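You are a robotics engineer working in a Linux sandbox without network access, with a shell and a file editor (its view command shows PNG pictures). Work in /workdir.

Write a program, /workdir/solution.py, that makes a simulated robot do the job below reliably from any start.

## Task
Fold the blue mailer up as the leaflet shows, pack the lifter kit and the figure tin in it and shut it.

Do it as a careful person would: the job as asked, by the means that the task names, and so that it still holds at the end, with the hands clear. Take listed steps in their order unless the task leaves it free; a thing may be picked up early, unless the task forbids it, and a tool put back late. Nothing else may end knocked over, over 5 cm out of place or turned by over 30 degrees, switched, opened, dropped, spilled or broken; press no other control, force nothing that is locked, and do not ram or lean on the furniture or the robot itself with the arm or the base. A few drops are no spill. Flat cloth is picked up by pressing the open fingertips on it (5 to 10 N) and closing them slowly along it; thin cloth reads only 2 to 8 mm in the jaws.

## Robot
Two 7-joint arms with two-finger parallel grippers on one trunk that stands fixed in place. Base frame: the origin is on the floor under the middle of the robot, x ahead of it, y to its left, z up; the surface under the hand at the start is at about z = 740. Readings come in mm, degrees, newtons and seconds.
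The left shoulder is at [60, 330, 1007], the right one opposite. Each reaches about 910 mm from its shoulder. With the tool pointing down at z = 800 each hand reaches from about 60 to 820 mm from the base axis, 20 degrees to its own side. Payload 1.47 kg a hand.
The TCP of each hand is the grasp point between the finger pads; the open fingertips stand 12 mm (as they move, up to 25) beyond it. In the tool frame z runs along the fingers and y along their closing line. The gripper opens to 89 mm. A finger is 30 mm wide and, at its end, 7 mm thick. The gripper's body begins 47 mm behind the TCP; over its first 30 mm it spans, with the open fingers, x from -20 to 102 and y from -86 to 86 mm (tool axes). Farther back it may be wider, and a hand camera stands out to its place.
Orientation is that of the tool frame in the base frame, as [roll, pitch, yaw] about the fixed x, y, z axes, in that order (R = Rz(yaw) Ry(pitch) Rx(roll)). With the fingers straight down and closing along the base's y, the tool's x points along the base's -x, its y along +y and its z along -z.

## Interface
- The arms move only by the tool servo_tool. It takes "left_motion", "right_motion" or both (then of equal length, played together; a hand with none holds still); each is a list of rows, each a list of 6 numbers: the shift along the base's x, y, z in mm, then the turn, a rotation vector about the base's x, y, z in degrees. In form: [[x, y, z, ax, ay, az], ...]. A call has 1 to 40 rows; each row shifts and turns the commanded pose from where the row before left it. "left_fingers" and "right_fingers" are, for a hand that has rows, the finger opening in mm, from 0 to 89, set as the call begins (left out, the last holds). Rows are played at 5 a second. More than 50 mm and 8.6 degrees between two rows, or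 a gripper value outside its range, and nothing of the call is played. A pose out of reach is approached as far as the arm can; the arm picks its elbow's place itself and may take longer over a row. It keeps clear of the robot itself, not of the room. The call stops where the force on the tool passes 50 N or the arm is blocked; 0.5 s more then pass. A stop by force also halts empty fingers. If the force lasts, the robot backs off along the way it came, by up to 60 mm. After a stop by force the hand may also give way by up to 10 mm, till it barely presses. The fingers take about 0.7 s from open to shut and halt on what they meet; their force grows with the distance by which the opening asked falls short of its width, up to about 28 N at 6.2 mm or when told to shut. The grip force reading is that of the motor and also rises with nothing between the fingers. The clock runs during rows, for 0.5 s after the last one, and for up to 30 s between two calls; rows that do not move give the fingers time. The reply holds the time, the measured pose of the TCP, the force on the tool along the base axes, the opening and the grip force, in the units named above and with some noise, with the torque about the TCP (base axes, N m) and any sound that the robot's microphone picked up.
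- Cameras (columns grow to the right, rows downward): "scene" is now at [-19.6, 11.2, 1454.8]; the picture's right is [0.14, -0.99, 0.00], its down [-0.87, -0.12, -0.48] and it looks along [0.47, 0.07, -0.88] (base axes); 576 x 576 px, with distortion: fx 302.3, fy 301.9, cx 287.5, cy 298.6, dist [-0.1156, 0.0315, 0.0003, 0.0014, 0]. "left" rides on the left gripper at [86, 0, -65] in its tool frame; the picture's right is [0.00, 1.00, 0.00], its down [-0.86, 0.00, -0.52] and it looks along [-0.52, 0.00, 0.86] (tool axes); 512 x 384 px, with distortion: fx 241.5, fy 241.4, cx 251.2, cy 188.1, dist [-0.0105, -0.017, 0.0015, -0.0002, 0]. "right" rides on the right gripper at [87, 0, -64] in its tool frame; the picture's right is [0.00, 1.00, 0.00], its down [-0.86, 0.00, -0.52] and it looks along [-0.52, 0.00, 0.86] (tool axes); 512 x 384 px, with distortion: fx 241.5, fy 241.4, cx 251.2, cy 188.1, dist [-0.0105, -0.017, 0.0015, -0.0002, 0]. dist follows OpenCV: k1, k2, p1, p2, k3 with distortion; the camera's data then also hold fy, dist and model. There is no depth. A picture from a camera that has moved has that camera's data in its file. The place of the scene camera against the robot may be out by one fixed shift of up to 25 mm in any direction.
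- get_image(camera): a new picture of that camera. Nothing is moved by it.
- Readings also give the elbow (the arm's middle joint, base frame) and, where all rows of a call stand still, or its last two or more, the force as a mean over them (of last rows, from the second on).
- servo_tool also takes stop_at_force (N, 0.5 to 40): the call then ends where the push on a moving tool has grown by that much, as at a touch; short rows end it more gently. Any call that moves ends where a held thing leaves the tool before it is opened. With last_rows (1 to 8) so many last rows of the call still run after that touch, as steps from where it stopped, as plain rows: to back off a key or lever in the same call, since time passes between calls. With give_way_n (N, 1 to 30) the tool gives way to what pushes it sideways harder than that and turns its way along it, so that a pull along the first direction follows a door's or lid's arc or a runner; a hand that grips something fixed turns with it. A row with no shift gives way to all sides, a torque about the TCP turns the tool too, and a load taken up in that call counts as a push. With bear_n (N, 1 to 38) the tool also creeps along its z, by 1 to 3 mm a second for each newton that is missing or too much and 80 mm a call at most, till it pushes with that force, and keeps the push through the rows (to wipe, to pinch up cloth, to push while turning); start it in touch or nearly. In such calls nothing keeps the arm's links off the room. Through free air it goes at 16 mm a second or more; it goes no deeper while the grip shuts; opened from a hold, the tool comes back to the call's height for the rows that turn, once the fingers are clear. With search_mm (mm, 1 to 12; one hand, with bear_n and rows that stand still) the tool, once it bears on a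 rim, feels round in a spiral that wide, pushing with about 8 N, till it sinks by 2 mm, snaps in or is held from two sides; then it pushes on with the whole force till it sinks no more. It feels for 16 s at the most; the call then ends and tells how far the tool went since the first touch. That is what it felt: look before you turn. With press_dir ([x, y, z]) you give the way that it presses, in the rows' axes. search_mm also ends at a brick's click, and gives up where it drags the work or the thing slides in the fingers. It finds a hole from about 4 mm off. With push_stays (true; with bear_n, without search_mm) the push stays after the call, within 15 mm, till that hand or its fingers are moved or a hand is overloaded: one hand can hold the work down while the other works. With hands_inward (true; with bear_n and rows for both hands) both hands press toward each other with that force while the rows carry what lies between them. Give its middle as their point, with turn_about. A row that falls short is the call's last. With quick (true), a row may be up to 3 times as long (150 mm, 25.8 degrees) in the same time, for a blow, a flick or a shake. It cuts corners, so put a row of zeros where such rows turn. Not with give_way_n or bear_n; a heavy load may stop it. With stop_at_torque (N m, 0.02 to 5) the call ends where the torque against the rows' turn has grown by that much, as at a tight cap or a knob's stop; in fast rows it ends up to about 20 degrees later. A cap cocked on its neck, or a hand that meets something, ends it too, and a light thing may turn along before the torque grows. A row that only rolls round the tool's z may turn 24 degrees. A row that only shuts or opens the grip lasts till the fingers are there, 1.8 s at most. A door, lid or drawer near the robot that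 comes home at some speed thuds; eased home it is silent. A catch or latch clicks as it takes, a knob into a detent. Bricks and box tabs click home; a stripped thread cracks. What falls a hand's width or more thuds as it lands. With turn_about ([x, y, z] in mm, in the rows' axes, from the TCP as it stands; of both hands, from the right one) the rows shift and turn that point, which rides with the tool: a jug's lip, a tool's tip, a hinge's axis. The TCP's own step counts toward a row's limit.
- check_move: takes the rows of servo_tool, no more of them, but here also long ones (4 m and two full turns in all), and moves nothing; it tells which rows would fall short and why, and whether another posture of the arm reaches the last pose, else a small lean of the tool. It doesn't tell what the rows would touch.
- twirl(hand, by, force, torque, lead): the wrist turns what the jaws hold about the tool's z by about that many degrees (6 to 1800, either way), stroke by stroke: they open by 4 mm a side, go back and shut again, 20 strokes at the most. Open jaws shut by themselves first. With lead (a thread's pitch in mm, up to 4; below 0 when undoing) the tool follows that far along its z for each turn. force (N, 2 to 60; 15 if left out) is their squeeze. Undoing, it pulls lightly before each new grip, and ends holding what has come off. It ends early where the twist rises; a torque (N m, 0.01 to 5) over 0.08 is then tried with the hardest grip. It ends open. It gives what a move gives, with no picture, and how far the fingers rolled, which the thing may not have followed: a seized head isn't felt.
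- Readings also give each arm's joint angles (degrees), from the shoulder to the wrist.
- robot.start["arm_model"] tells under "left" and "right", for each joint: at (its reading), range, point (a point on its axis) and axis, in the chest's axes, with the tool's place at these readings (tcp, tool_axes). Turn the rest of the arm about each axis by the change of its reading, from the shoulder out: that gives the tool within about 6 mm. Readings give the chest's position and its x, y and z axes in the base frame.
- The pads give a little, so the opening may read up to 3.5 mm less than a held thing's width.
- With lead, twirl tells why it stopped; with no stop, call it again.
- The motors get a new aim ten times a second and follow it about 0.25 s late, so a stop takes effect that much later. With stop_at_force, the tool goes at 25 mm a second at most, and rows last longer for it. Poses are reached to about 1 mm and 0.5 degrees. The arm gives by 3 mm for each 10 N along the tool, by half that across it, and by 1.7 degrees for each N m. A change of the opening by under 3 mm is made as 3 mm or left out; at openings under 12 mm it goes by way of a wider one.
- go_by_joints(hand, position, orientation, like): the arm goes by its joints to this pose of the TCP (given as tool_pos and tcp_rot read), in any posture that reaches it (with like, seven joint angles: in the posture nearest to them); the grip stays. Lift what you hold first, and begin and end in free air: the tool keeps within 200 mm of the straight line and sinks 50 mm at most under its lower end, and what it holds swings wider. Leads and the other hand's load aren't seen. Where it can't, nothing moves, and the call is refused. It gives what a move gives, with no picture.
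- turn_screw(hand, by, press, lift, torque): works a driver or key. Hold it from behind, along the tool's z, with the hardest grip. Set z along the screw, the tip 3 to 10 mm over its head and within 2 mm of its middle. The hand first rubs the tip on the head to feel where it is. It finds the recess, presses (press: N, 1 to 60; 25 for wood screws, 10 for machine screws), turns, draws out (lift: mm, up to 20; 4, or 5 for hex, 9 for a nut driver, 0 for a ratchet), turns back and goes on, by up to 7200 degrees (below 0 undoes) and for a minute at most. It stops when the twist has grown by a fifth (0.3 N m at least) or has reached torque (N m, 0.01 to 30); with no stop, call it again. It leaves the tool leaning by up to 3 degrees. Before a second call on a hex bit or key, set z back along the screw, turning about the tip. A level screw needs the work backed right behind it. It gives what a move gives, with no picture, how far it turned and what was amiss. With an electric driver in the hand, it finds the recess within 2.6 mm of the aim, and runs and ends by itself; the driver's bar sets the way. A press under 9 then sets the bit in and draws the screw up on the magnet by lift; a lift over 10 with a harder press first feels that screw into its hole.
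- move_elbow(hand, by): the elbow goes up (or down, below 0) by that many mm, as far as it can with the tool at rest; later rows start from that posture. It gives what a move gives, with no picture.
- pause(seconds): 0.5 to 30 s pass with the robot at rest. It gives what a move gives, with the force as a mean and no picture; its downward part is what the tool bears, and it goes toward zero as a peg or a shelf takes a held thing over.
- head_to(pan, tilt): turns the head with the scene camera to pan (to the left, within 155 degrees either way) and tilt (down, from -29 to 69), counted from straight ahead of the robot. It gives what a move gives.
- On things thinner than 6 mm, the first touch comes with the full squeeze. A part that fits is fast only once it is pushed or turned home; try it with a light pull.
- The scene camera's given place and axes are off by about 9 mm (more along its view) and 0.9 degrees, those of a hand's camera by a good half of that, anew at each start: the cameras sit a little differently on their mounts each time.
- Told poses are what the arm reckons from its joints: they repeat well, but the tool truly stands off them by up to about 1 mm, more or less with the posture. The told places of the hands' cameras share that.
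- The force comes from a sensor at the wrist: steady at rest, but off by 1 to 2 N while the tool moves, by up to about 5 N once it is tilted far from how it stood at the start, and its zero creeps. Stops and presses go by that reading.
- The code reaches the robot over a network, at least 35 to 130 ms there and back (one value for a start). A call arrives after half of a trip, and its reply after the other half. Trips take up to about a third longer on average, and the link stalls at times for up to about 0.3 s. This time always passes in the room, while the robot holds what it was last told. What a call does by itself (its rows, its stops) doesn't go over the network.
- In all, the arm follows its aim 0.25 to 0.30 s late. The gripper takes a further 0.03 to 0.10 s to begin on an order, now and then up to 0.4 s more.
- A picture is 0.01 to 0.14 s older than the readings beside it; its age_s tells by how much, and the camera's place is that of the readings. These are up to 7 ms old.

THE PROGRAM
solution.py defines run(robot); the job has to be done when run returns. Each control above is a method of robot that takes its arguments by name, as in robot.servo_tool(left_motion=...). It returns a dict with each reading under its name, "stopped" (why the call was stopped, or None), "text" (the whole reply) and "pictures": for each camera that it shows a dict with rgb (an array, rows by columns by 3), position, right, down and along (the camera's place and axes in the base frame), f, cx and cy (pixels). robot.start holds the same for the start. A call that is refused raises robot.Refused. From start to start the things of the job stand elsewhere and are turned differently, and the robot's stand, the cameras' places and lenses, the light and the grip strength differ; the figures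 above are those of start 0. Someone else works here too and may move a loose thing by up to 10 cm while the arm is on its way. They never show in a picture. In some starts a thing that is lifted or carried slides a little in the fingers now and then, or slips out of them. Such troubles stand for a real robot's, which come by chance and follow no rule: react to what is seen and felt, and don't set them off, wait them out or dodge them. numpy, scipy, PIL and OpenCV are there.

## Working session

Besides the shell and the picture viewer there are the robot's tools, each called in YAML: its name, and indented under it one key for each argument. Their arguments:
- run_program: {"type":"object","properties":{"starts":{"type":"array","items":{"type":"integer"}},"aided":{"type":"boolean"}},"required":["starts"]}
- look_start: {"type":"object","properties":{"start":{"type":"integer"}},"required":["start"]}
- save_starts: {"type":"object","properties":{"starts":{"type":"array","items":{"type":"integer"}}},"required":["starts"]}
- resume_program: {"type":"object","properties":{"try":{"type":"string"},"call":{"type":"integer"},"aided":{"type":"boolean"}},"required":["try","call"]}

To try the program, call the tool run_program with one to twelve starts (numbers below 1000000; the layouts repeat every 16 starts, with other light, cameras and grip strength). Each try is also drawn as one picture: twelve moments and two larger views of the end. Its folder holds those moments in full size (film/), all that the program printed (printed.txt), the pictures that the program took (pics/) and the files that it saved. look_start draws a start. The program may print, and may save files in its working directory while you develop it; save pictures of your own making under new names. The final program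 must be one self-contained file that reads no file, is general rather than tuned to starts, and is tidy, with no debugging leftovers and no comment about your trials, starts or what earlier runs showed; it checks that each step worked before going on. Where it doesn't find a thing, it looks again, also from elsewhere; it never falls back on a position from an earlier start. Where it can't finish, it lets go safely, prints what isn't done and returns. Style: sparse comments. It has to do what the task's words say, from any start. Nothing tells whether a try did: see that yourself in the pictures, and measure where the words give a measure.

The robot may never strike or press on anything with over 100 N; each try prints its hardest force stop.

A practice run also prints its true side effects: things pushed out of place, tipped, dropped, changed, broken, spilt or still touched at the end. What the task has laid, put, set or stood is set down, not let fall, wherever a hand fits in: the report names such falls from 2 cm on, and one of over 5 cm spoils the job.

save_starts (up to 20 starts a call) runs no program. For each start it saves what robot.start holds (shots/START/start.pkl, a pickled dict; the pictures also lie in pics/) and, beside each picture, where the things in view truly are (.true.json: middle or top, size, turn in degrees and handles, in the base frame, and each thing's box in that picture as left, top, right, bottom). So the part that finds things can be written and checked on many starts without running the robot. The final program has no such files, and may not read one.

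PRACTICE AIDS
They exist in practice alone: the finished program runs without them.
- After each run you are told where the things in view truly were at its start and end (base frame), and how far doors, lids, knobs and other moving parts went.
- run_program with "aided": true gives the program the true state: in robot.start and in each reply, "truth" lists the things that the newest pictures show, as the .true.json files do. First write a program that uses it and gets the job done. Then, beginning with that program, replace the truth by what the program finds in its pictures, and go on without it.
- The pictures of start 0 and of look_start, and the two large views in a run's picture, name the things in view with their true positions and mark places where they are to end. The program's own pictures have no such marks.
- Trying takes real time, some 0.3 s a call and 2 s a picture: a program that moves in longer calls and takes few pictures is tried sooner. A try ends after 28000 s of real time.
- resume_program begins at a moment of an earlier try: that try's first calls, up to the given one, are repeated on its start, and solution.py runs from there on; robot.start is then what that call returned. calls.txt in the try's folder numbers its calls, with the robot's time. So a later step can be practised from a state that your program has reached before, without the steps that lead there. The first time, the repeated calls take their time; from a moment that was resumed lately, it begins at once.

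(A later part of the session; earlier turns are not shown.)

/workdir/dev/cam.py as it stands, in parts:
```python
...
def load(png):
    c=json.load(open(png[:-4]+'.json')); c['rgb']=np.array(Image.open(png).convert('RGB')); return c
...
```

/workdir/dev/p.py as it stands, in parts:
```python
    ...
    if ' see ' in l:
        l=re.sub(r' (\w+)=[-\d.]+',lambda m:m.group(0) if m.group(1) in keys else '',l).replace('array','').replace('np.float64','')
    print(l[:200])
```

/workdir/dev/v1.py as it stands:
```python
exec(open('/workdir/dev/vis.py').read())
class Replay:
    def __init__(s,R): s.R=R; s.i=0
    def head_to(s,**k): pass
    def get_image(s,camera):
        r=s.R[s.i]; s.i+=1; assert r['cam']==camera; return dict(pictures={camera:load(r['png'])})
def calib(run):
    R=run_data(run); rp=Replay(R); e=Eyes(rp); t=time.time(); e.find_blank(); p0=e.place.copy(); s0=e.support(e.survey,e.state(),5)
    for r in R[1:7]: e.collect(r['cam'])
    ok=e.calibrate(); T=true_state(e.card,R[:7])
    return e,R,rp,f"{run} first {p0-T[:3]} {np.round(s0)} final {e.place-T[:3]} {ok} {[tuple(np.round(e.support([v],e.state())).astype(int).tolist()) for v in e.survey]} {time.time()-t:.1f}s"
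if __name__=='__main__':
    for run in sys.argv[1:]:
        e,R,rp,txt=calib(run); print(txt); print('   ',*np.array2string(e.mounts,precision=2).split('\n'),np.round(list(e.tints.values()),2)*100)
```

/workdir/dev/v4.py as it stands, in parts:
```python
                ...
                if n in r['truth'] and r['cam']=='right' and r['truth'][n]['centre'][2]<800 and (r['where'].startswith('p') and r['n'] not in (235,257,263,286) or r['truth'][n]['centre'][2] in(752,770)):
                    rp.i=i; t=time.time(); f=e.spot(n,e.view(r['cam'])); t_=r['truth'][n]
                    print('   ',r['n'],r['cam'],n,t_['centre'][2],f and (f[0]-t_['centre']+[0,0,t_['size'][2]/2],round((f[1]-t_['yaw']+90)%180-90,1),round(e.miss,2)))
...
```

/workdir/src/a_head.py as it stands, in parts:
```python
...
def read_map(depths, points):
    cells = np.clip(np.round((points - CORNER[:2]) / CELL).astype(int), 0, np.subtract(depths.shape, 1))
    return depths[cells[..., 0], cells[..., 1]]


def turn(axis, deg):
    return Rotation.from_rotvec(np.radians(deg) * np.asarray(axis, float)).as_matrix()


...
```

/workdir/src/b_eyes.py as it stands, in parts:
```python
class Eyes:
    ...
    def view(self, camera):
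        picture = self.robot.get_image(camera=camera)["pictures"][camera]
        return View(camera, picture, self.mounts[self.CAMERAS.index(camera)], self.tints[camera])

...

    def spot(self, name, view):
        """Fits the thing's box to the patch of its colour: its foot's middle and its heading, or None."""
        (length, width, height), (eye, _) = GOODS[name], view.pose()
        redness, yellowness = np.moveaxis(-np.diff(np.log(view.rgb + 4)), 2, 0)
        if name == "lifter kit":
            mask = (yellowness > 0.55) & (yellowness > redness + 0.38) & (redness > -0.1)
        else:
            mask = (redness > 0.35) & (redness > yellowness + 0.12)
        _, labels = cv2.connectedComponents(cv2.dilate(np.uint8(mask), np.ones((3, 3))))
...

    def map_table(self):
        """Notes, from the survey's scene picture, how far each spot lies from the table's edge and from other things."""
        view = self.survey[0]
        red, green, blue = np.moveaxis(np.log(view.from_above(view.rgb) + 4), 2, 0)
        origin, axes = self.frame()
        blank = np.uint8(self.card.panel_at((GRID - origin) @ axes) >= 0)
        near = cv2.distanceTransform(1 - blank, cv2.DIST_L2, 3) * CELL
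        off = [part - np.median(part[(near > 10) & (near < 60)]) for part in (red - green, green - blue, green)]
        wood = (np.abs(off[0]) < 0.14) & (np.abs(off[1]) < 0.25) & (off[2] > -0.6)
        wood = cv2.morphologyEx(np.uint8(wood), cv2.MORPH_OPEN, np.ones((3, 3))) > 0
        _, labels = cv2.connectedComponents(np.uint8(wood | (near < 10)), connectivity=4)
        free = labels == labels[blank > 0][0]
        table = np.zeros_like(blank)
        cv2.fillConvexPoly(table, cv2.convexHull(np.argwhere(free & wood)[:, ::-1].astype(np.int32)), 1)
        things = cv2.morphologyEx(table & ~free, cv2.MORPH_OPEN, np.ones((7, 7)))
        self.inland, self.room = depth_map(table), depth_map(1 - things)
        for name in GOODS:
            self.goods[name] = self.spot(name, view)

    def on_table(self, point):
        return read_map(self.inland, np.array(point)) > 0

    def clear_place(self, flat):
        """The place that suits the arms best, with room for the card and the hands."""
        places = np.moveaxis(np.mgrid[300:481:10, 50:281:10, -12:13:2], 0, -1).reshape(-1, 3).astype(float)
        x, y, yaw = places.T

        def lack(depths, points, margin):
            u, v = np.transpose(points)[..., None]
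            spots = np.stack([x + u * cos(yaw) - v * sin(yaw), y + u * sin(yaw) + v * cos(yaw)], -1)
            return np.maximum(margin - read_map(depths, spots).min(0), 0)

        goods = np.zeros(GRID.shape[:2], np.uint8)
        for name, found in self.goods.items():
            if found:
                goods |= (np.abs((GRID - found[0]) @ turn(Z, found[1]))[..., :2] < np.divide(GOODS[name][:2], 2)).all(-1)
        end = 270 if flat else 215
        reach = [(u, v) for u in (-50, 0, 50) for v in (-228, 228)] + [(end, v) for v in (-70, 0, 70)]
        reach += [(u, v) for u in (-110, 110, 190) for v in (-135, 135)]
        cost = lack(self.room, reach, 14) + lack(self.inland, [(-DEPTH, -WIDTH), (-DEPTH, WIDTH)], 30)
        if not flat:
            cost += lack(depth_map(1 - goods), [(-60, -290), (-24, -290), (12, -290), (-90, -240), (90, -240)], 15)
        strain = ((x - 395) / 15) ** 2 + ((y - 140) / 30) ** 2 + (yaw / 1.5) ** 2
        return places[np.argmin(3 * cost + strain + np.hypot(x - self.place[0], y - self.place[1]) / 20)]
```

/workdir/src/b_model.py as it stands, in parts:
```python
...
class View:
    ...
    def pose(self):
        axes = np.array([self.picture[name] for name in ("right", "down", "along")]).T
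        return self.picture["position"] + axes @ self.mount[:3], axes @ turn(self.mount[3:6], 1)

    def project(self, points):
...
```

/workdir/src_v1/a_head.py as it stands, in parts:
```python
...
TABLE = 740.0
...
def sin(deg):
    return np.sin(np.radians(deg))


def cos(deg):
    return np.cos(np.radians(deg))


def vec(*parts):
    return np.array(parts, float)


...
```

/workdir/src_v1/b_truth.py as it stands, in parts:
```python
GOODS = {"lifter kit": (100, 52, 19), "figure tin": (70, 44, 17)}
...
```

View /tmp/a.png

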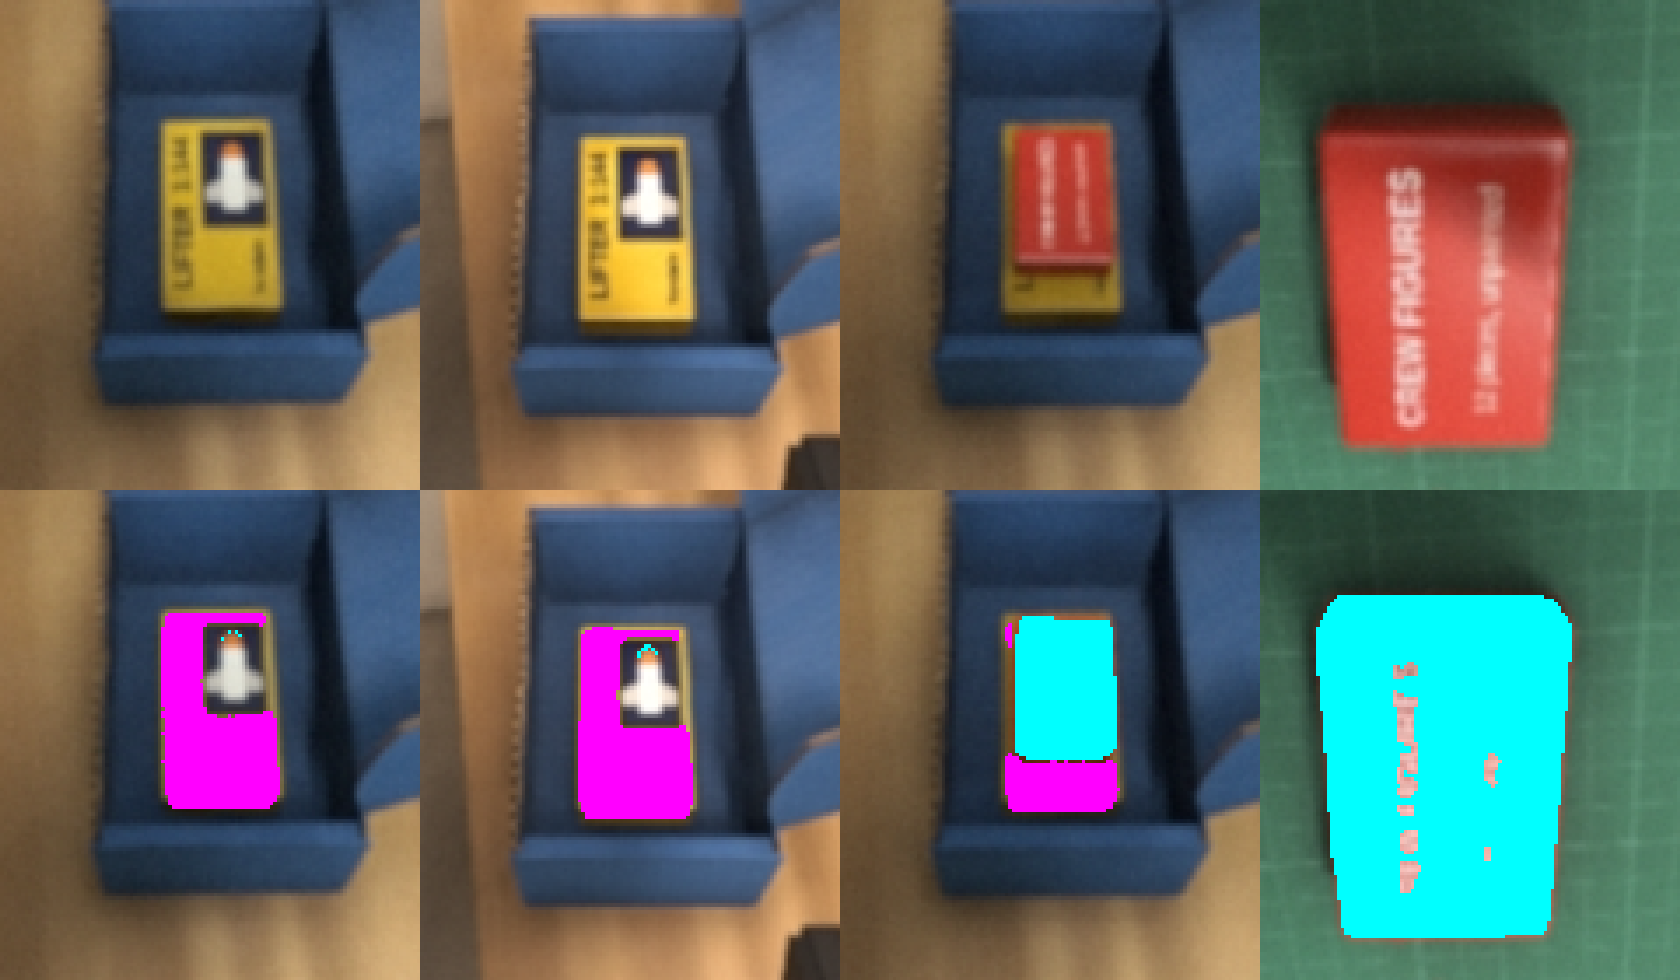

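```bash
cd /workdir; python3 - <<'E'
p='/workdir/src/b_eyes.py'; s=open(p).read()
a=s.index("    def spot("); b=s.index("    def map_table")
s=s[:a]+'''    def spot(self, name, view, foot=10):
        """Fits the thing's rounded box to the patch of its colour: its foot's middle and its heading, or None."""
        size, eye = vec(*GOODS[name]), view.pose()[0]
        redness, yellowness = np.moveaxis(-np.diff(np.log(view.rgb + 4)), 2, 0)
        if name == "lifter kit":
            mask, radius = (yellowness > 0.55) & (yellowness > redness + 0.38) & (redness > -0.1), 1.5
        else:
            mask, radius = (redness > 0.35) & (redness > yellowness + 0.12), 4
        _, labels = cv2.connectedComponents(cv2.dilate(np.uint8(mask), np.ones((3, 3))))
        corners = (np.argwhere(np.ones((2, 2, 2))) - 0.5) * (size - 2 * radius) + size * Z / 2
        ways = np.array([cos(np.arange(0, 360, 10)), sin(np.arange(0, 360, 10))])
        best = 1.5, None
        for label in np.flatnonzero(np.bincount(labels[mask], minlength=1) > 60):
            pixels = cv2.convexHull(np.float32(np.argwhere((labels == label) & mask)[:, ::-1]))[:, 0]
            rays = view.rays(pixels)
            top = eye + rays * (TABLE + foot + size[2] - eye[2]) / np.minimum(rays[:, 2:], -0.05)
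            middle, sides, angle = cv2.minAreaRect(np.float32(top[:, :2]))
            if not 0.6 < max(sides) / size[0] < 1.6 or read_map(self.inland, vec(*middle)) < 0:
                continue

            def misses(guess):
                points = guess[:3] + corners @ turn(Z, guess[3]).T
                rounding = radius * view.picture["f"] / np.linalg.norm(points - eye, axis=1, keepdims=True)
                gaps = (view.project(points) @ ways + rounding).max(0) - (pixels @ ways).max(0) - guess[4]
                return np.r_[gaps / (1 + gaps ** 2) ** 0.25, (guess[2] - TABLE - foot) / 4, 2 * (guess[4] - 0.5)]

            found = least_squares(misses, [*middle, TABLE + foot, angle + 90 * (sides[0] < sides[1]), 0.5])
            if np.linalg.norm(found.fun) / 6 < best[0]:
                best = np.linalg.norm(found.fun) / 6, (found.x[:3], found.x[3])
        self.miss = best[0]
        return best[1]

    def find_good(self, name, cameras, foot=10):
        for camera in cameras:
            found = self.spot(name, self.view(camera), foot)
            if found:
                self.goods[name] = found
                return True
        return False

'''+s[b:]
a=s.index("    def on_table"); b=s.index("    def clear_place")
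s=s[:a]+s[b:]
open(p,'w').write(s)
E
sed -i "s/f=e.spot(n,e.view(r\['cam'\]))/f=e.spot(n,e.view(r['cam']),{752:3,770:22}.get(r['truth'][n]['centre'][2],10))/" dev/v4.py;  python3 dev/v4.py 049_start13 050_start0 050_start2 050_start5 050_start11 | sed 's/np.float64//g; s/array//g' | grep -v 'kit 752.0 None'
```

```text
049_start13 lifter kit (([1.9, 0.3, 0.4]), (2.9))
049_start13 figure tin (([ 5.7, -1.2,  0.2]), (-0.9))
[522.3 217.2  16.3] [420. 160.   0.] [420. 160.   0.]
    238 right lifter kit 759.0 (([-0.2, -1.5,  3.5]), (0.5), (0.41))
    238 right figure tin 758.0 (([2.4, 2.6, 8.2]), (0.1), (0.7))
    241 right lifter kit 759.0 (([ 0.4, -1.2,  4.3]), (0.3), (0.43))
    241 right figure tin 758.0 (([2.9, 3.3, 9.7]), (0.3), (0.72))
    255 right lifter kit 752.0 (([-0.2,  1.5, -2.9]), (1.6), (0.41))
    257 right lifter kit 752.0 (([-1. ,  1.6, -3.7]), (1.7), (0.52))
    260 right figure tin 758.0 (([0.2, 0. , 5.3]), (0.3), (0.38))
    277 right figure tin 770.0 (([ 0.8,  1.8, -0.2]), (-0.4), (0.47))
    285 right figure tin 770.0 (([ 1.5,  2.3, -1.1]), (0.2), (0.4))
    292 right figure tin 770.0 None
    310 right figure tin 770.0 None
050_start0 lifter kit (([3.1, 0. , 1.5]), (-1.0))
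050_start0 figure tin (([ 3.6, -1.5,  0.6]), (-1.7))
[329.2 153.5  26.9] [360. 190.   0.] [390. 200.   0.]
050_start2 lifter kit (([ 1.1, -0.3, -0.2]), (2.4))
050_start2 figure tin (([ 1. , -1.3,  0.4]), (1.7))
[335.5 179.9 -16.2] [390. 200.   0.] [390. 230.   0.]
050_start5 lifter kit (([1. , 1.9, 0.7]), (1.3))
050_start5 figure tin (([0.9, 1.2, 0.5]), (0.2))
[508.6 208.1 -19.3] [420. 150.   0.] [420. 150.   0.]
050_start11 lifter kit (([0.5, 0.8, 0.7]), (2.3))
050_start11 figure tin (([ 1.8, -0.9,  0.5]), (0.5))
[442.3 230.9   2.8] [400. 200.   0.] [400. 200.   0.]
    266 right lifter kit 759.0 (([0.7, 0.1, 1.6]), (-0.2), (0.46))
    266 right figure tin 758.0 (([1.4, 2.1, 6. ]), (0.1), (0.67))
    269 right lifter kit 759.0 (([0.3, 0.2, 1.8]), (-0.4), (0.51))
    269 right figure tin 758.0 (([1. , 2.6, 6.5]), (-0.4), (0.71))
    284 right lifter kit 752.0 (([ 1.5,  3.4, -3.8]), (0.8), (0.44))
    286 right lifter kit 752.0 (([ 1.4,  3.3, -3.9]), (1.0), (0.47))
    289 right figure tin 758.0 (([ 2. , -0.3,  4.5]), (-0.1), (0.31))
    292 right figure tin 758.0 (([ 1.9, -0.4,  4.6]), (-0.1), (0.3))
    307 right figure tin 770.0 (([ 2.3,  3.2, -0.6]), (-1.2), (0.27))
    315 right figure tin 770.0 (([ 2.4,  3.6, -0.9]), (-1.6), (0.31))
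    323 right figure tin 770.0 None
    342 right figure tin 770.0 None
```

```bash
cd /workdir; sed -i 's/(redness > -0.1), 1.5/(redness > -0.1), 1/; s/yellowness + 0.12), 4/yellowness + 0.12), 2.5/' src/b_eyes.py; python3 - <<'E'
import pickle,glob,numpy as np
for f in ['runs/049_start13','runs/050_start11','runs/050_start0','runs/050_start2']:
    for l in pickle.load(open(f+'/log.pkl','rb')):
        s=l['o']['stopped']
        if s and not ('stop_at_force' in l['kw'] and 'left the' not in s): print(f[5:],l['n'],l['where'],{k:(len(v) if 'motion' in k else v) for k,v in l['kw'].items()},s[:230])
l=[l for l in pickle.load(open('runs/050_start11/log.pkl','rb')) if l['o']['stopped']][0]
print(l['o']['text'][:600]); print(l['o'].keys())
E
grep -n "roll_side" runs/050_start11/printed.txt | head -18 | cut -c1-230
```

```text
049_start13 147 roll_side:475<work:594 {'left_motion': 4, 'left_fingers': 16.0} stopped in row 4 (left hand): the held thing left the tool; the commanded pose is now the measured one
time_s: 51.0
left_tool_pos: [540.5, 230.8, 767.0]
left_tcp_rot: [139.0, 11.4, -7.0]
left_ft_force: [-0.2, -0.2, 1.1]
left_moment: [0.02, -0.04, 0.02]
left_gripper_width: 0.0
left_grip_force: 22.7
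left_joint angles: [-45.7, 47.2, 47.4, 110.7, 6.9, 52.5, -11.4]
left_elbow: [254.8, 474.0, 1180.2]
right_tool_pos: [313.8, 194.1, 840.5]
right_tcp_rot: [-179.8, 0.1, 93.1]
right_ft_force: [-0.2, 0.0, 0.1]
right_moment: [0.0, -0.02, 0.0]
right_gripper_width: 0.0
right_grip_force: 22.2
right_joint angles: [-80.9, -37.4, 137.1, 97.3, 29.5, 57.4, -47.4]
right_elbow: [61.9, -119.0, 1216.2]
left joints allo
dict_keys(['stopped', 'text', 'time_s', 'left_tool_pos', 'left_tcp_rot', 'left_ft_force', 'left_moment', 'left_gripper_width', 'left_grip_force', 'left_joint angles', 'left_elbow', 'right_tool_pos', 'right_tcp_rot', 'right_ft_force', 'right_moment', 'right_gripper_width', 'right_grip_force', 'right_joint angles', 'right_elbow', "left joints allow a turn about the tool's z of", 'chest position', 'chest axes', 'head pan, tilt', 'stopped in row 3 (left hand)'])
127:149 roll_side:486<work:615  l[-24.1 266.9  86.2] e[-0.1 -0.3 -1. ] F[-0.3 -0.7  0. ] w0.0 j[-114  106   97  117  -55  105 -175] 
128:150 roll_side:487<work:615  l[-23.9 266.2  36.3] e[ 0.1 -1.1  7.1] F[-0.2 -0.6  0.3] w0.0 j[-115  118   96  117  -66  110 -176] r[ 55.3 -51.6 230. ] e[-0.1  0.4  0.1] F[-0.5 -0.9 -0.6] w2.6 j[ -6  20  62 117   2  24 -34]  !!le
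129:151 roll_side:488<work:615  l[-23.3 218.6  25.4] e[0.7 1.4 0.2] F[-0.1  2.5  0.6] w0.0 j[-119  108   86  126  -62   96 -175] 
130:152 roll_side:489<work:615  r[ 58.9 -36.6 223.1] e[ 3.4 -2.1  9.1] F[ -0.2 -10.1  13.5] w3.3 j[  3  22  53 110  -5  29 -28] 
131:153 roll_side:490<work:615  l[-24.1 140.  127.2] e[-0.1  0.5  0.6] F[-0.6  1.   2.5] w0.0 j[-117  102   96  138  -49   91 -162] 
132:154 roll_side:491<work:615  l[-23.7 139.2 112. ] e[0.3 0.4 0.3] F[0.  0.4 2.7] w50.5 j[-118  102   94  138  -51   90 -163] 
133:155 roll_side:492<work:615  l[-23.6  71.6  91. ] e[0.4 0.4 0.6] F[ 0.6 -0.3  1.9] w50.5 j[ -98   78  105  156  -71   86 -130] 
134:156 roll_side:494<work:615  l[-23.6  85.   34.1] e[0.4 0.  1.4] F[ 0.2 -3.   4.6] w50.8 j[-100   79   93  157  -83   80 -131] 
135:157 roll_side:496<work:615  l[-23.6  83.1  34. ] e[0.4 0.1 1.3] F[-0.1 -4.6  6.1] w28.7 j[-100   79   93  157  -83   80 -131] 
136:158 roll_side:496<work:615  l[-23.6  84.   34.5] e[0.4 1.  1.8] F[-0.  -1.3  6.1] w18.5 j[-100   78   93  157  -83   80 -131] 
137:159 roll_side:496<work:615  l[-23.1  86.1  34.2] e[0.9 1.1 1.5] F[ 0.3 -1.4  5.5] w9.2 j[-100   78   93  157  -83   80 -131] 
138:160 roll_side:498<work:615  l[-23.   86.3  34.3] e[1.  1.3 1.6] F[-0.2 -0.3  0.4] w39.6 j[-100   78   93  157  -83   80 -131] 
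139:161 roll_side:499<work:615  l[-23.8  85.7 104. ] e[0.2 0.7 0. ] F[-0.1 -0.2  0.5] w39.6 j[-101   78  108  155  -68   86 -133] 
140:162 roll_side:500<work:615  l[-23.7  85.7 103.8] e[ 0.1  0.  -0.2] F[-0.  -0.4  0.5] w0.0 j[-101   78  108  155  -68   86 -133] 
141:163 roll_side:501<work:615  l[-24.2  85.6  94.8] e[-0.2  0.6 -0.6] F[-0.  -0.4  0.3] w0.0 j[-101   78  106  156  -71   86 -132] 
142:164 roll_side:502<work:615  l[-24.4  84.5  89.9] e[-0.4 -0.5  5.5] F[-3.5 -2.4 15.9] w0.0 j[-101   78  105  156  -72   86 -132]  heard: click
143:165 rest:278<roll_side:503  l[-20.  201.1 258.8] e[ 0.   1.1 -1.2] F[-0.2 -0.5  0.2] w0.0 j[-117   71  102  120  -13   93  -91] 
144:166 rest:279<roll_side:503  l[-20.6 199.8 260.2] e[-0.6 -0.2  0.2] F[-0.2 -0.4  0.4] w88.8 j[-118   71  102  121  -13   92  -92] 
```

```bash
cd /workdir; python3 - <<'E'
import pickle,glob,numpy as np
for f in ['runs/050_start0','runs/050_start2','runs/050_start11']:
    n=0
    for l in pickle.load(open(f+'/log.pkl','rb')):
        x=[t for t in l['o']['text'].split('\n') if 'reach' in t or 'meet' in t]
        if x and n<2: n+=1; print(f,l['n'],l['o']['stopped'],x)
E
```

```text
runs/050_start0 159 None ['left hand out of reach, approached as far as the arm can: row 3 (row 3: joint 2, 7 at its end (1 is at the shoulder); short by 16.0 mm and 1.0 degrees)']
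runs/050_start2 46 None ['right hand out of reach, approached as far as the arm can: row 4 (row 4: the arm would meet the other arm; short by 21.0 mm and 0.0 degrees)']
runs/050_start2 47 None ['right hand out of reach, approached as far as the arm can: row 1 (row 1: the arm would meet the other arm; short by 11.0 mm and 1.0 degrees)']
runs/050_start11 150 None ['left hand out of reach, approached as far as the arm can: row 4 (row 4: joint 2, 7 at its end (1 is at the shoulder); short by 6.0 mm and 0.0 degrees)']
```

```bash
cd /workdir; ls -la . src dev; cat build.sh exp.sh; wc -l src/*
```

```text
.:
total 80
drwxr-xr-x  9 agent agent  4096 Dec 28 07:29 .
drwxr-xr-x 22 root  root   4096 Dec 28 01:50 ..
-rwxr-xr-x  1 agent agent   118 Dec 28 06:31 build.sh
drwxr-xr-x  2 agent agent  4096 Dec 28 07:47 dev
-rwxr-xr-x  1 agent agent   251 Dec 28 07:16 exp.sh
drwxr-xr-x  2 agent agent  4096 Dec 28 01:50 pics
drwxr-xr-x 57 agent agent  4096 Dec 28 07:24 runs
drwxr-xr-x 38 agent agent  4096 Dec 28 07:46 shots
-rw-r--r--  1 agent agent 33133 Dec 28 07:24 solution.py
drwxr-xr-x  2 agent agent  4096 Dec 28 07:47 src
drwxr-xr-x  2 agent agent  4096 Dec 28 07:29 src_v1
drwxr-xr-x  3 agent agent  4096 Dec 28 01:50 start0

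dev:
total 200
drwxr-xr-x 2 agent agent 4096 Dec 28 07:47 .
drwxr-xr-x 9 agent agent 4096 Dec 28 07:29 ..
-rw-r--r-- 1 agent agent  786 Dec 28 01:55 cam.py
-rw-r--r-- 1 agent agent 1361 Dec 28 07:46 col.py
-rw-r--r-- 1 agent agent  834 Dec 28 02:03 e1.py
-rw-r--r-- 1 agent agent  398 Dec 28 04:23 e10.py
-rw-r--r-- 1 agent agent  389 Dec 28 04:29 e11.py
-rw-r--r-- 1 agent agent  602 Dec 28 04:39 e12.py
-rw-r--r-- 1 agent agent  442 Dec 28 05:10 e13.py
-rw-r--r-- 1 agent agent  169 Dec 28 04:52 e14.py
-rw-r--r-- 1 agent agent  167 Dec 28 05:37 e15.py
-rw-r--r-- 1 agent agent  476 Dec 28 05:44 e16.py
-rw-r--r-- 1 agent agent  711 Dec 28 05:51 e17.py
-rw-r--r-- 1 agent agent  140 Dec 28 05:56 e18.py
-rw-r--r-- 1 agent agent  452 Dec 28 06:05 e19.py
-rw-r--r-- 1 agent agent  986 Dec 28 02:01 e2.py
-rw-r--r-- 1 agent agent 1472 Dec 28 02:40 e3.py
-rw-r--r-- 1 agent agent 1707 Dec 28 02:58 e4.py
-rw-r--r-- 1 agent agent  587 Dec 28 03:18 e5.py
-rw-r--r-- 1 agent agent  843 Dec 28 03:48 e6.py
-rw-r--r-- 1 agent agent 1258 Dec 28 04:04 e7.py
-rw-r--r-- 1 agent agent 1277 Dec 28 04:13 e8.py
-rw-r--r-- 1 agent agent  592 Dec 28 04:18 e9.py
-rw-r--r-- 1 agent agent 5030 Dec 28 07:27 fake.py
-rw-r--r-- 1 agent agent 1707 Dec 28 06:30 ik.py
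-rw-r--r-- 1 agent agent  697 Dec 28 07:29 k1.py
-rw-r--r-- 1 agent agent 1313 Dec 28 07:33 k2.py
-rw-r--r-- 1 agent agent  675 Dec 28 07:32 k3.py
-rw-r--r-- 1 agent agent 1083 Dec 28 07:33 k4.py
-rw-r--r-- 1 agent agent  848 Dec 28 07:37 k5.py
-rw-r--r-- 1 agent agent 1187 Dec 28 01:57 kin.py
-rw-r--r-- 1 agent agent 2406 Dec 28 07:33 kinjob.py
-rw-r--r-- 1 agent agent 7160 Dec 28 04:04 lib0.py
-rw-r--r-- 1 agent agent 1620 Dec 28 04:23 lib1.py
-rw-r--r-- 1 agent agent 5340 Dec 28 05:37 lib2.py
-rw-r--r-- 1 agent agent 3725 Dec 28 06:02 lib3.py
-rw-r--r-- 1 agent agent 1039 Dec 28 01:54 mont.py
-rw-r--r-- 1 agent agent  314 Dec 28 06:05 p.py
-rw-r--r-- 1 agent agent 1128 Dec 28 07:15 sw.py
-rw-r--r-- 1 agent agent  878 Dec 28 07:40 v1.py
-rw-r--r-- 1 agent agent 1712 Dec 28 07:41 v2.py
-rw-r--r-- 1 agent agent  696 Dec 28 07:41 v3.py
-rw-r--r-- 1 agent agent 1577 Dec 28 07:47 v4.py
-rw-r--r-- 1 agent agent  734 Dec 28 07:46 v5.py
-rw-r--r-- 1 agent agent 2006 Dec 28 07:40 vis.py
-rw-r--r-- 1 agent agent  719 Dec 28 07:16 x1.py
-rw-r--r-- 1 agent agent 1126 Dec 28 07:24 x2.py

src:
total 80
drwxr-xr-x 2 agent agent  4096 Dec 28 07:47 .
drwxr-xr-x 9 agent agent  4096 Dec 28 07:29 ..
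-rw-r--r-- 1 agent agent  3068 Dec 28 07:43 a_head.py
-rw-r--r-- 1 agent agent 13155 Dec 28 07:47 b_eyes.py
-rw-r--r-- 1 agent agent  8736 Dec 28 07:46 b_model.py
-rw-r--r-- 1 agent agent  1667 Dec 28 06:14 b_truth.py
-rw-r--r-- 1 agent agent  4978 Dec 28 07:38 c_arms.py
-rw-r--r-- 1 agent agent 24561 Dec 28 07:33 d_steps.py
-rw-r--r-- 1 agent agent  3338 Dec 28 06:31 z_dev.py
#!/bin/sh
cd /workdir; cat src/a_head.py src/${1:-b_truth}.py src/c_arms.py src/d_steps.py src/z_dev.py > solution.py
#!/bin/sh
# usage: exp.sh eyes expfile  -> solution.py whose Job.work is the experiment
cd /workdir; cat src/a_head.py src/$1.py src/c_arms.py src/d_steps.py src/z_dev.py $2 > solution.py; python3 -c "import ast;ast.parse(open('solution.py').read())"
  105 src/a_head.py
  236 src/b_eyes.py
  150 src/b_model.py
   29 src/b_truth.py
  115 src/c_arms.py
  516 src/d_steps.py
   55 src/z_dev.py
 1206 total
```

```bash
cd /workdir; cat src/a_head.py src/b_model.py
```

```text
"""Folds the blue mailer, packs the lifter kit and the figure tin in it and shuts it.

Poses are (position, rotation) pairs in the mailer's frame: the origin lies on the table under
the middle of its floor, u runs toward the lid, v to the left, z up. A side is +1 (left) or -1.
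"""
from collections import namedtuple

import cv2
import numpy as np
from scipy.optimize import least_squares
from scipy.spatial.transform import Rotation

U, V, Z = np.eye(3)
LEFT, RIGHT = 1, -1
HAND = {LEFT: "left", RIGHT: "right"}
TABLE = 740.0
LEAN, ELBOW = 20, 1100
POSTURE = [-110, 48, 120, 135, 0, 60, -90]

# The mailer, mm: half the floor, then wall, lid and tuck flap from crease to crease.
DEPTH, WIDTH, WALL, LID, TUCK = 51.5, 88.2, 63.2, 99.6, 56.2
SKIN = 1.5
RIM = SKIN + WALL
GOODS = {"lifter kit": (100, 52, 19), "figure tin": (70, 44, 17)}

# The table from above, in cells of 4 mm.
CELL, CORNER = 4, np.array([60, -640, 0])
GRID = CORNER + CELL * np.moveaxis(np.mgrid[:230, :330, :1], 0, -1)[:, :, 0]

Match = namedtuple("Match", "points gain panel offset merit against")


class Failed(Exception):
    pass


def sin(deg):
    return np.sin(np.radians(deg))


def cos(deg):
    return np.cos(np.radians(deg))


def vec(*parts):
    return np.array(parts, float)


def dot(a, b):
    return (a * b).sum(-1)


def unit(vectors):
    return vectors / (np.linalg.norm(vectors, axis=-1, keepdims=True) + 1e-9)


def sample(image, pixels):
    if not pixels.size:
        return np.zeros(pixels.shape[:2] + image.shape[2:])
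    return cv2.remap(image, np.float32(pixels), None, cv2.INTER_LINEAR)


def depth_map(mask):
    """How far each cell lies inside the mask, in mm; below 0 outside."""
    return CELL * (cv2.distanceTransform(mask, cv2.DIST_L2, 5) - cv2.distanceTransform(1 - mask, cv2.DIST_L2, 5))


def read_map(depths, points):
    cells = np.clip(np.round((points - CORNER[:2]) / CELL).astype(int), 0, np.subtract(depths.shape, 1))
    return depths[cells[..., 0], cells[..., 1]]


def turn(axis, deg):
    return Rotation.from_rotvec(np.radians(deg) * np.asarray(axis, float)).as_matrix()


def sweep(start, end, step):
    return np.linspace(start, end, max(1, int(np.ceil(abs(end - start) / step))) + 1)[1:]


def swing(pose, pivot, axis, deg):
    rotation = turn(axis, deg)
    return pivot + rotation @ (pose[0] - pivot), rotation @ pose[1]


def shifted(pose, *by):
    return pose[0] + vec(*by), pose[1]


def backed(pose, by):
    return pose[0] - by * pose[1][:, 2], pose[1]


def pointing(camera, side=0, back=0):
    """Fingers down, the camera toward `camera`, the wrist leant toward +v (side) and +u (back)."""
    x = camera / np.linalg.norm(camera)
    return turn(U, -side) @ turn(V, back) @ np.c_[x, np.cross(x, Z), -Z]


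def tip(point, rotation, opening=0, finger=0, across=0, beyond=0):
    """The pose that puts the end of one finger (+1, -1), or the middle of both, at a point."""
    length = np.sqrt(55 ** 2 - (opening / 2 - 9) ** 2) - 29.9
    return vec(*point) - rotation @ vec(across, finger * opening / 2, length - beyond), rotation


def cut_out():
    """Per hinge: the panel it hangs on, the way outward and the flat outline, beginning at the crease."""
    def mirrored(*half):
        return [(half[0][0], -half[0][1]), *half, *[(u, -v) for u, v in half[:0:-1]]]

    def strip(side, *half):
        return [(u, side * v) for v, u in mirrored(*half)]

    fold, end = DEPTH + WALL, DEPTH + WALL + LID
    notch = [(-fold + 11 * cos(a), 11 * sin(a)) for a in (90, 55, 20)]
    corner = [(end + TUCK - 18 + 18 * sin(a), 54 + 18 * cos(a)) for a in (0, 30, 60, 90)]
    panels = {"floor": (None, -U, mirrored((DEPTH, WIDTH), (-DEPTH, WIDTH))),
              "front": ("floor", -U, mirrored((-DEPTH, 85), (-fold, 85), *notch)),
              "back": (None, U, mirrored((DEPTH, 85), (fold, 85))),
              "lid": ("back", U, mirrored((fold, 77), (end, 77))),
              "tuck": ("lid", U, mirrored((end, 72), *corner))}
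    ear = (111, 85), (54, 85), (54, 132.5), (96, 132.5), (111, 108)
    wing = (207, 77), (116, 77), (116, 82), (121, 102), (136, 121), (158, 132), (187, 132)
    for side in HAND:
        out = side * V
        panels["ear", side, -1] = "front", out, [(-u, side * v) for u, v in ear]
        panels["ear", side, 1] = "back", out, [(u, side * v) for u, v in ear]
        panels["wing", side] = "lid", out, [(u, side * v) for u, v in wing]
        panels["outer", side] = "floor", out, strip(side, (WIDTH, 53), (151.6, 53))
        panels["top", side] = ("outer", side), out, strip(side, (151.6, 53), (158.2, 53))
        panels["inner", side] = ("top", side), out, strip(side, (158.2, 49), (219.5, 46))
    return panels


class Card:
    """The mailer as hinged panels, with points along their edges."""

    def __init__(self):
        panels = cut_out()
        self.names = list(panels)
        self.parents = [self.names.index(parent) if parent else -1 for parent, _, _ in panels.values()]
        self.axes = np.array([np.cross(out, Z) for _, out, _ in panels.values()])
        self.outlines = [np.c_[outline, np.full(len(outline), SKIN)] for _, _, outline in panels.values()]
        self.pivots = np.array([outline[0] for outline in self.outlines])
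        self.carries = np.eye(len(panels) + 1)
        self.chart = np.full((1200, 1200), -1, np.int8)
        edges = []
        for k, outline in enumerate(self.outlines):
            self.carries[k] += self.carries[self.parents[k]] * (self.parents[k] >= 0)
            cv2.fillPoly(self.chart, [np.int32(np.round(outline[:, 1::-1] * 2 + 600))], k)
            way = np.sign(cv2.contourArea(np.float32(outline[:, :2]), True))
            for a, b in zip(outline, np.roll(outline, -1, 0)):
                length = np.linalg.norm(b - a)
                count = max(1, round(length / 6))
                edges += [(k, *(a + (b - a) * (i + 0.5) / count), *(way * (b - a) / length)) for i in range(count)]
        edges = np.array(edges)
        self.panel, self.points, self.tangents = edges[:, 0].astype(int), edges[:, 1:4], edges[:, 4:]
        self.cut = self.panel_at(self.points + 0.8 * np.cross(self.tangents, Z)) < 0

    def panel_at(self, points):
        cell = np.clip(points[..., :2] * 2 + 600.5, 0, 1199).astype(int)
        return self.chart[cell[..., 0], cell[..., 1]]

    def fold(self, state):
        """The rotation and shift of each panel, for a state of x, y, yaw and the hinge angles."""
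        turns = Rotation.from_rotvec(self.axes * state[3:, None], degrees=True).as_matrix()
        rotations, shifts = np.empty((len(turns) + 1, 3, 3)), np.empty((len(turns) + 1, 3))
        rotations[-1], shifts[-1] = turn(Z, state[2]), (*state[:2], TABLE)
        for k, (parent, pivot) in enumerate(zip(self.parents, self.pivots)):
            rotations[k] = rotations[parent] @ turns[k]
            shifts[k] = shifts[parent] + (rotations[parent] - rotations[k]) @ pivot
        return rotations[:-1], shifts[:-1]

    def nearest(self, folded, eye, points):
        """Where the rays from the eye first meet card, with the points at 1."""
        rotations, shifts = folded
        start, rays = (eye - shifts)[:, None] @ rotations, (points - eye) @ rotations
        share = (SKIN - start[..., 2]) / (rays[..., 2] + 1e-9)
        hit = self.panel_at(start + share[..., None] * rays) == np.arange(len(shifts))[:, None]
        return np.where(hit & (share > 0), share, np.inf).min(0)

    def edges(self, folded, eye, margin):
        """The points where blue ends as seen from the eye: place, tangent, way out, panel and whether on the outline."""
        rotations, shifts = (part[self.panel] for part in folded)
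        points = np.einsum("nij,nj->ni", rotations, self.points) + shifts
        tangents, normals = np.einsum("nij,nj->ni", rotations, self.tangents), rotations[:, :, 2]
        sight = unit(eye - points)
        facing = np.sign(dot(normals, sight))[:, None]
        out = unit(np.cross(tangents, sight)) * facing
        points += SKIN * np.where(self.cut[:, None], normals * facing, out)
        tan = self.cut & (dot(np.cross(tangents, normals), sight) > 0.13 * margin)
        outline = np.isinf(self.nearest(folded, eye, points + margin * self.cut[:, None] * out))
        keep = np.flatnonzero((tan | outline) & (np.abs(dot(tangents, sight)) < 0.95))
        keep = keep[self.nearest(folded, eye, points[keep]) > 0.997]
        keep = keep[np.isfinite(self.nearest(folded, eye, points[keep] - margin * out[keep]))]
        return points[keep], tangents[keep], out[keep], self.panel[keep], outline[keep]


class View:
    """A picture. `mount` corrects its camera: a shift and a turn in its own axes, and how far edges bleed."""

    def __init__(self, camera, picture, mount, tint):
        self.camera, self.picture, self.mount = camera, picture, mount
        self.rgb = cv2.GaussianBlur(np.float32(picture["rgb"]), (0, 0), 0.7)
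        red, green, blue = np.moveaxis(self.rgb, 2, 0)
        self.tint = (red + green + 4) / (2 * blue + 4)
        self.layers = np.dstack([(red + green) / 2 - tint * blue, self.tint < tint + 0.18, red > 1.35 * blue + 10])
        self.layers = np.float32(self.layers)

    def pose(self):
        axes = np.array([self.picture[name] for name in ("right", "down", "along")]).T
        return self.picture["position"] + axes @ self.mount[:3], axes @ turn(self.mount[3:6], 1)

    def project(self, points):
        eye, axes = self.pose()
        x, y, z = np.moveaxis((points - eye) @ axes, -1, 0)
        x, y = np.clip([x, y] / np.maximum(z, 1), -1.6, 1.6)
        k1, k2, p1, p2, k3 = self.picture["dist"]
        square = x * x + y * y
        gain = 1 + square * (k1 + square * (k2 + square * k3)) + 2 * (p1 * y + p2 * x)
        return np.stack([self.picture["f"] * (x * gain + p2 * square) + self.picture["cx"],
                         self.picture["fy"] * (y * gain + p1 * square) + self.picture["cy"]], -1)

    def rays(self, pixels):
        picture = self.picture
        lens = np.array([[picture["f"], 0, picture["cx"]], [0, picture["fy"], picture["cy"]], [0, 0, 1]])
        flat = cv2.undistortPoints(pixels[:, None], lens, vec(*picture["dist"]))[:, 0]
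        return np.c_[flat, np.ones(len(flat))] @ self.pose()[1].T

    def from_above(self, image):
        return sample(image, self.project(GRID + TABLE * Z))

    def match(self, card, folded, reach):
        """Seeks each edge of the model within `reach` pixels; a point is against the model if its colours are wrong."""
        eye = self.pose()[0]
        margin = 2.2 * np.linalg.norm(eye - folded[1][0]) / self.picture["f"]
        points, tangents, out, panel, outline = card.edges(folded, eye, margin)
        pixels = self.project(points)
        across = unit(self.project(points + tangents) - pixels) @ [[0, 1], [-1, 0]]
        gain = dot(self.project(points + out) - pixels, across)
        across *= np.sign(gain)[:, None]
        steps = np.arange(-reach - 2.5, reach + 2.6, 0.5)
        line = pixels[:, None] + steps[:, None] * across[:, None]
        pale, blue, wood = np.moveaxis(sample(self.layers, line), -1, 0)
        rise = pale[:, 6:-2] - pale[:, 2:-6]
        middle, before, after = rise[:, 1:-1], rise[:, :-2], rise[:, 2:]
        peak = (middle >= before) & (middle > after) & (middle > 7) & (blue[:, :-10] > 0.5)
        offsets = steps[5:-5] + 0.25 * (after - before) / np.maximum(2 * middle - before - after, 1e-6) - self.mount[6]
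        merit = peak * np.minimum(middle / 25, 1) / (1 + (2 * offsets / reach) ** 2)
        best = np.arange(len(points)), merit.argmax(1)
        centre = len(steps) // 2
        against = (wood[:, centre - 5] > 0.5) | outline & (blue[:, centre + 5] > 0.5)
        return Match(points, out * np.abs(gain)[:, None], panel, offsets[best] * peak[best], merit[best], against)
```

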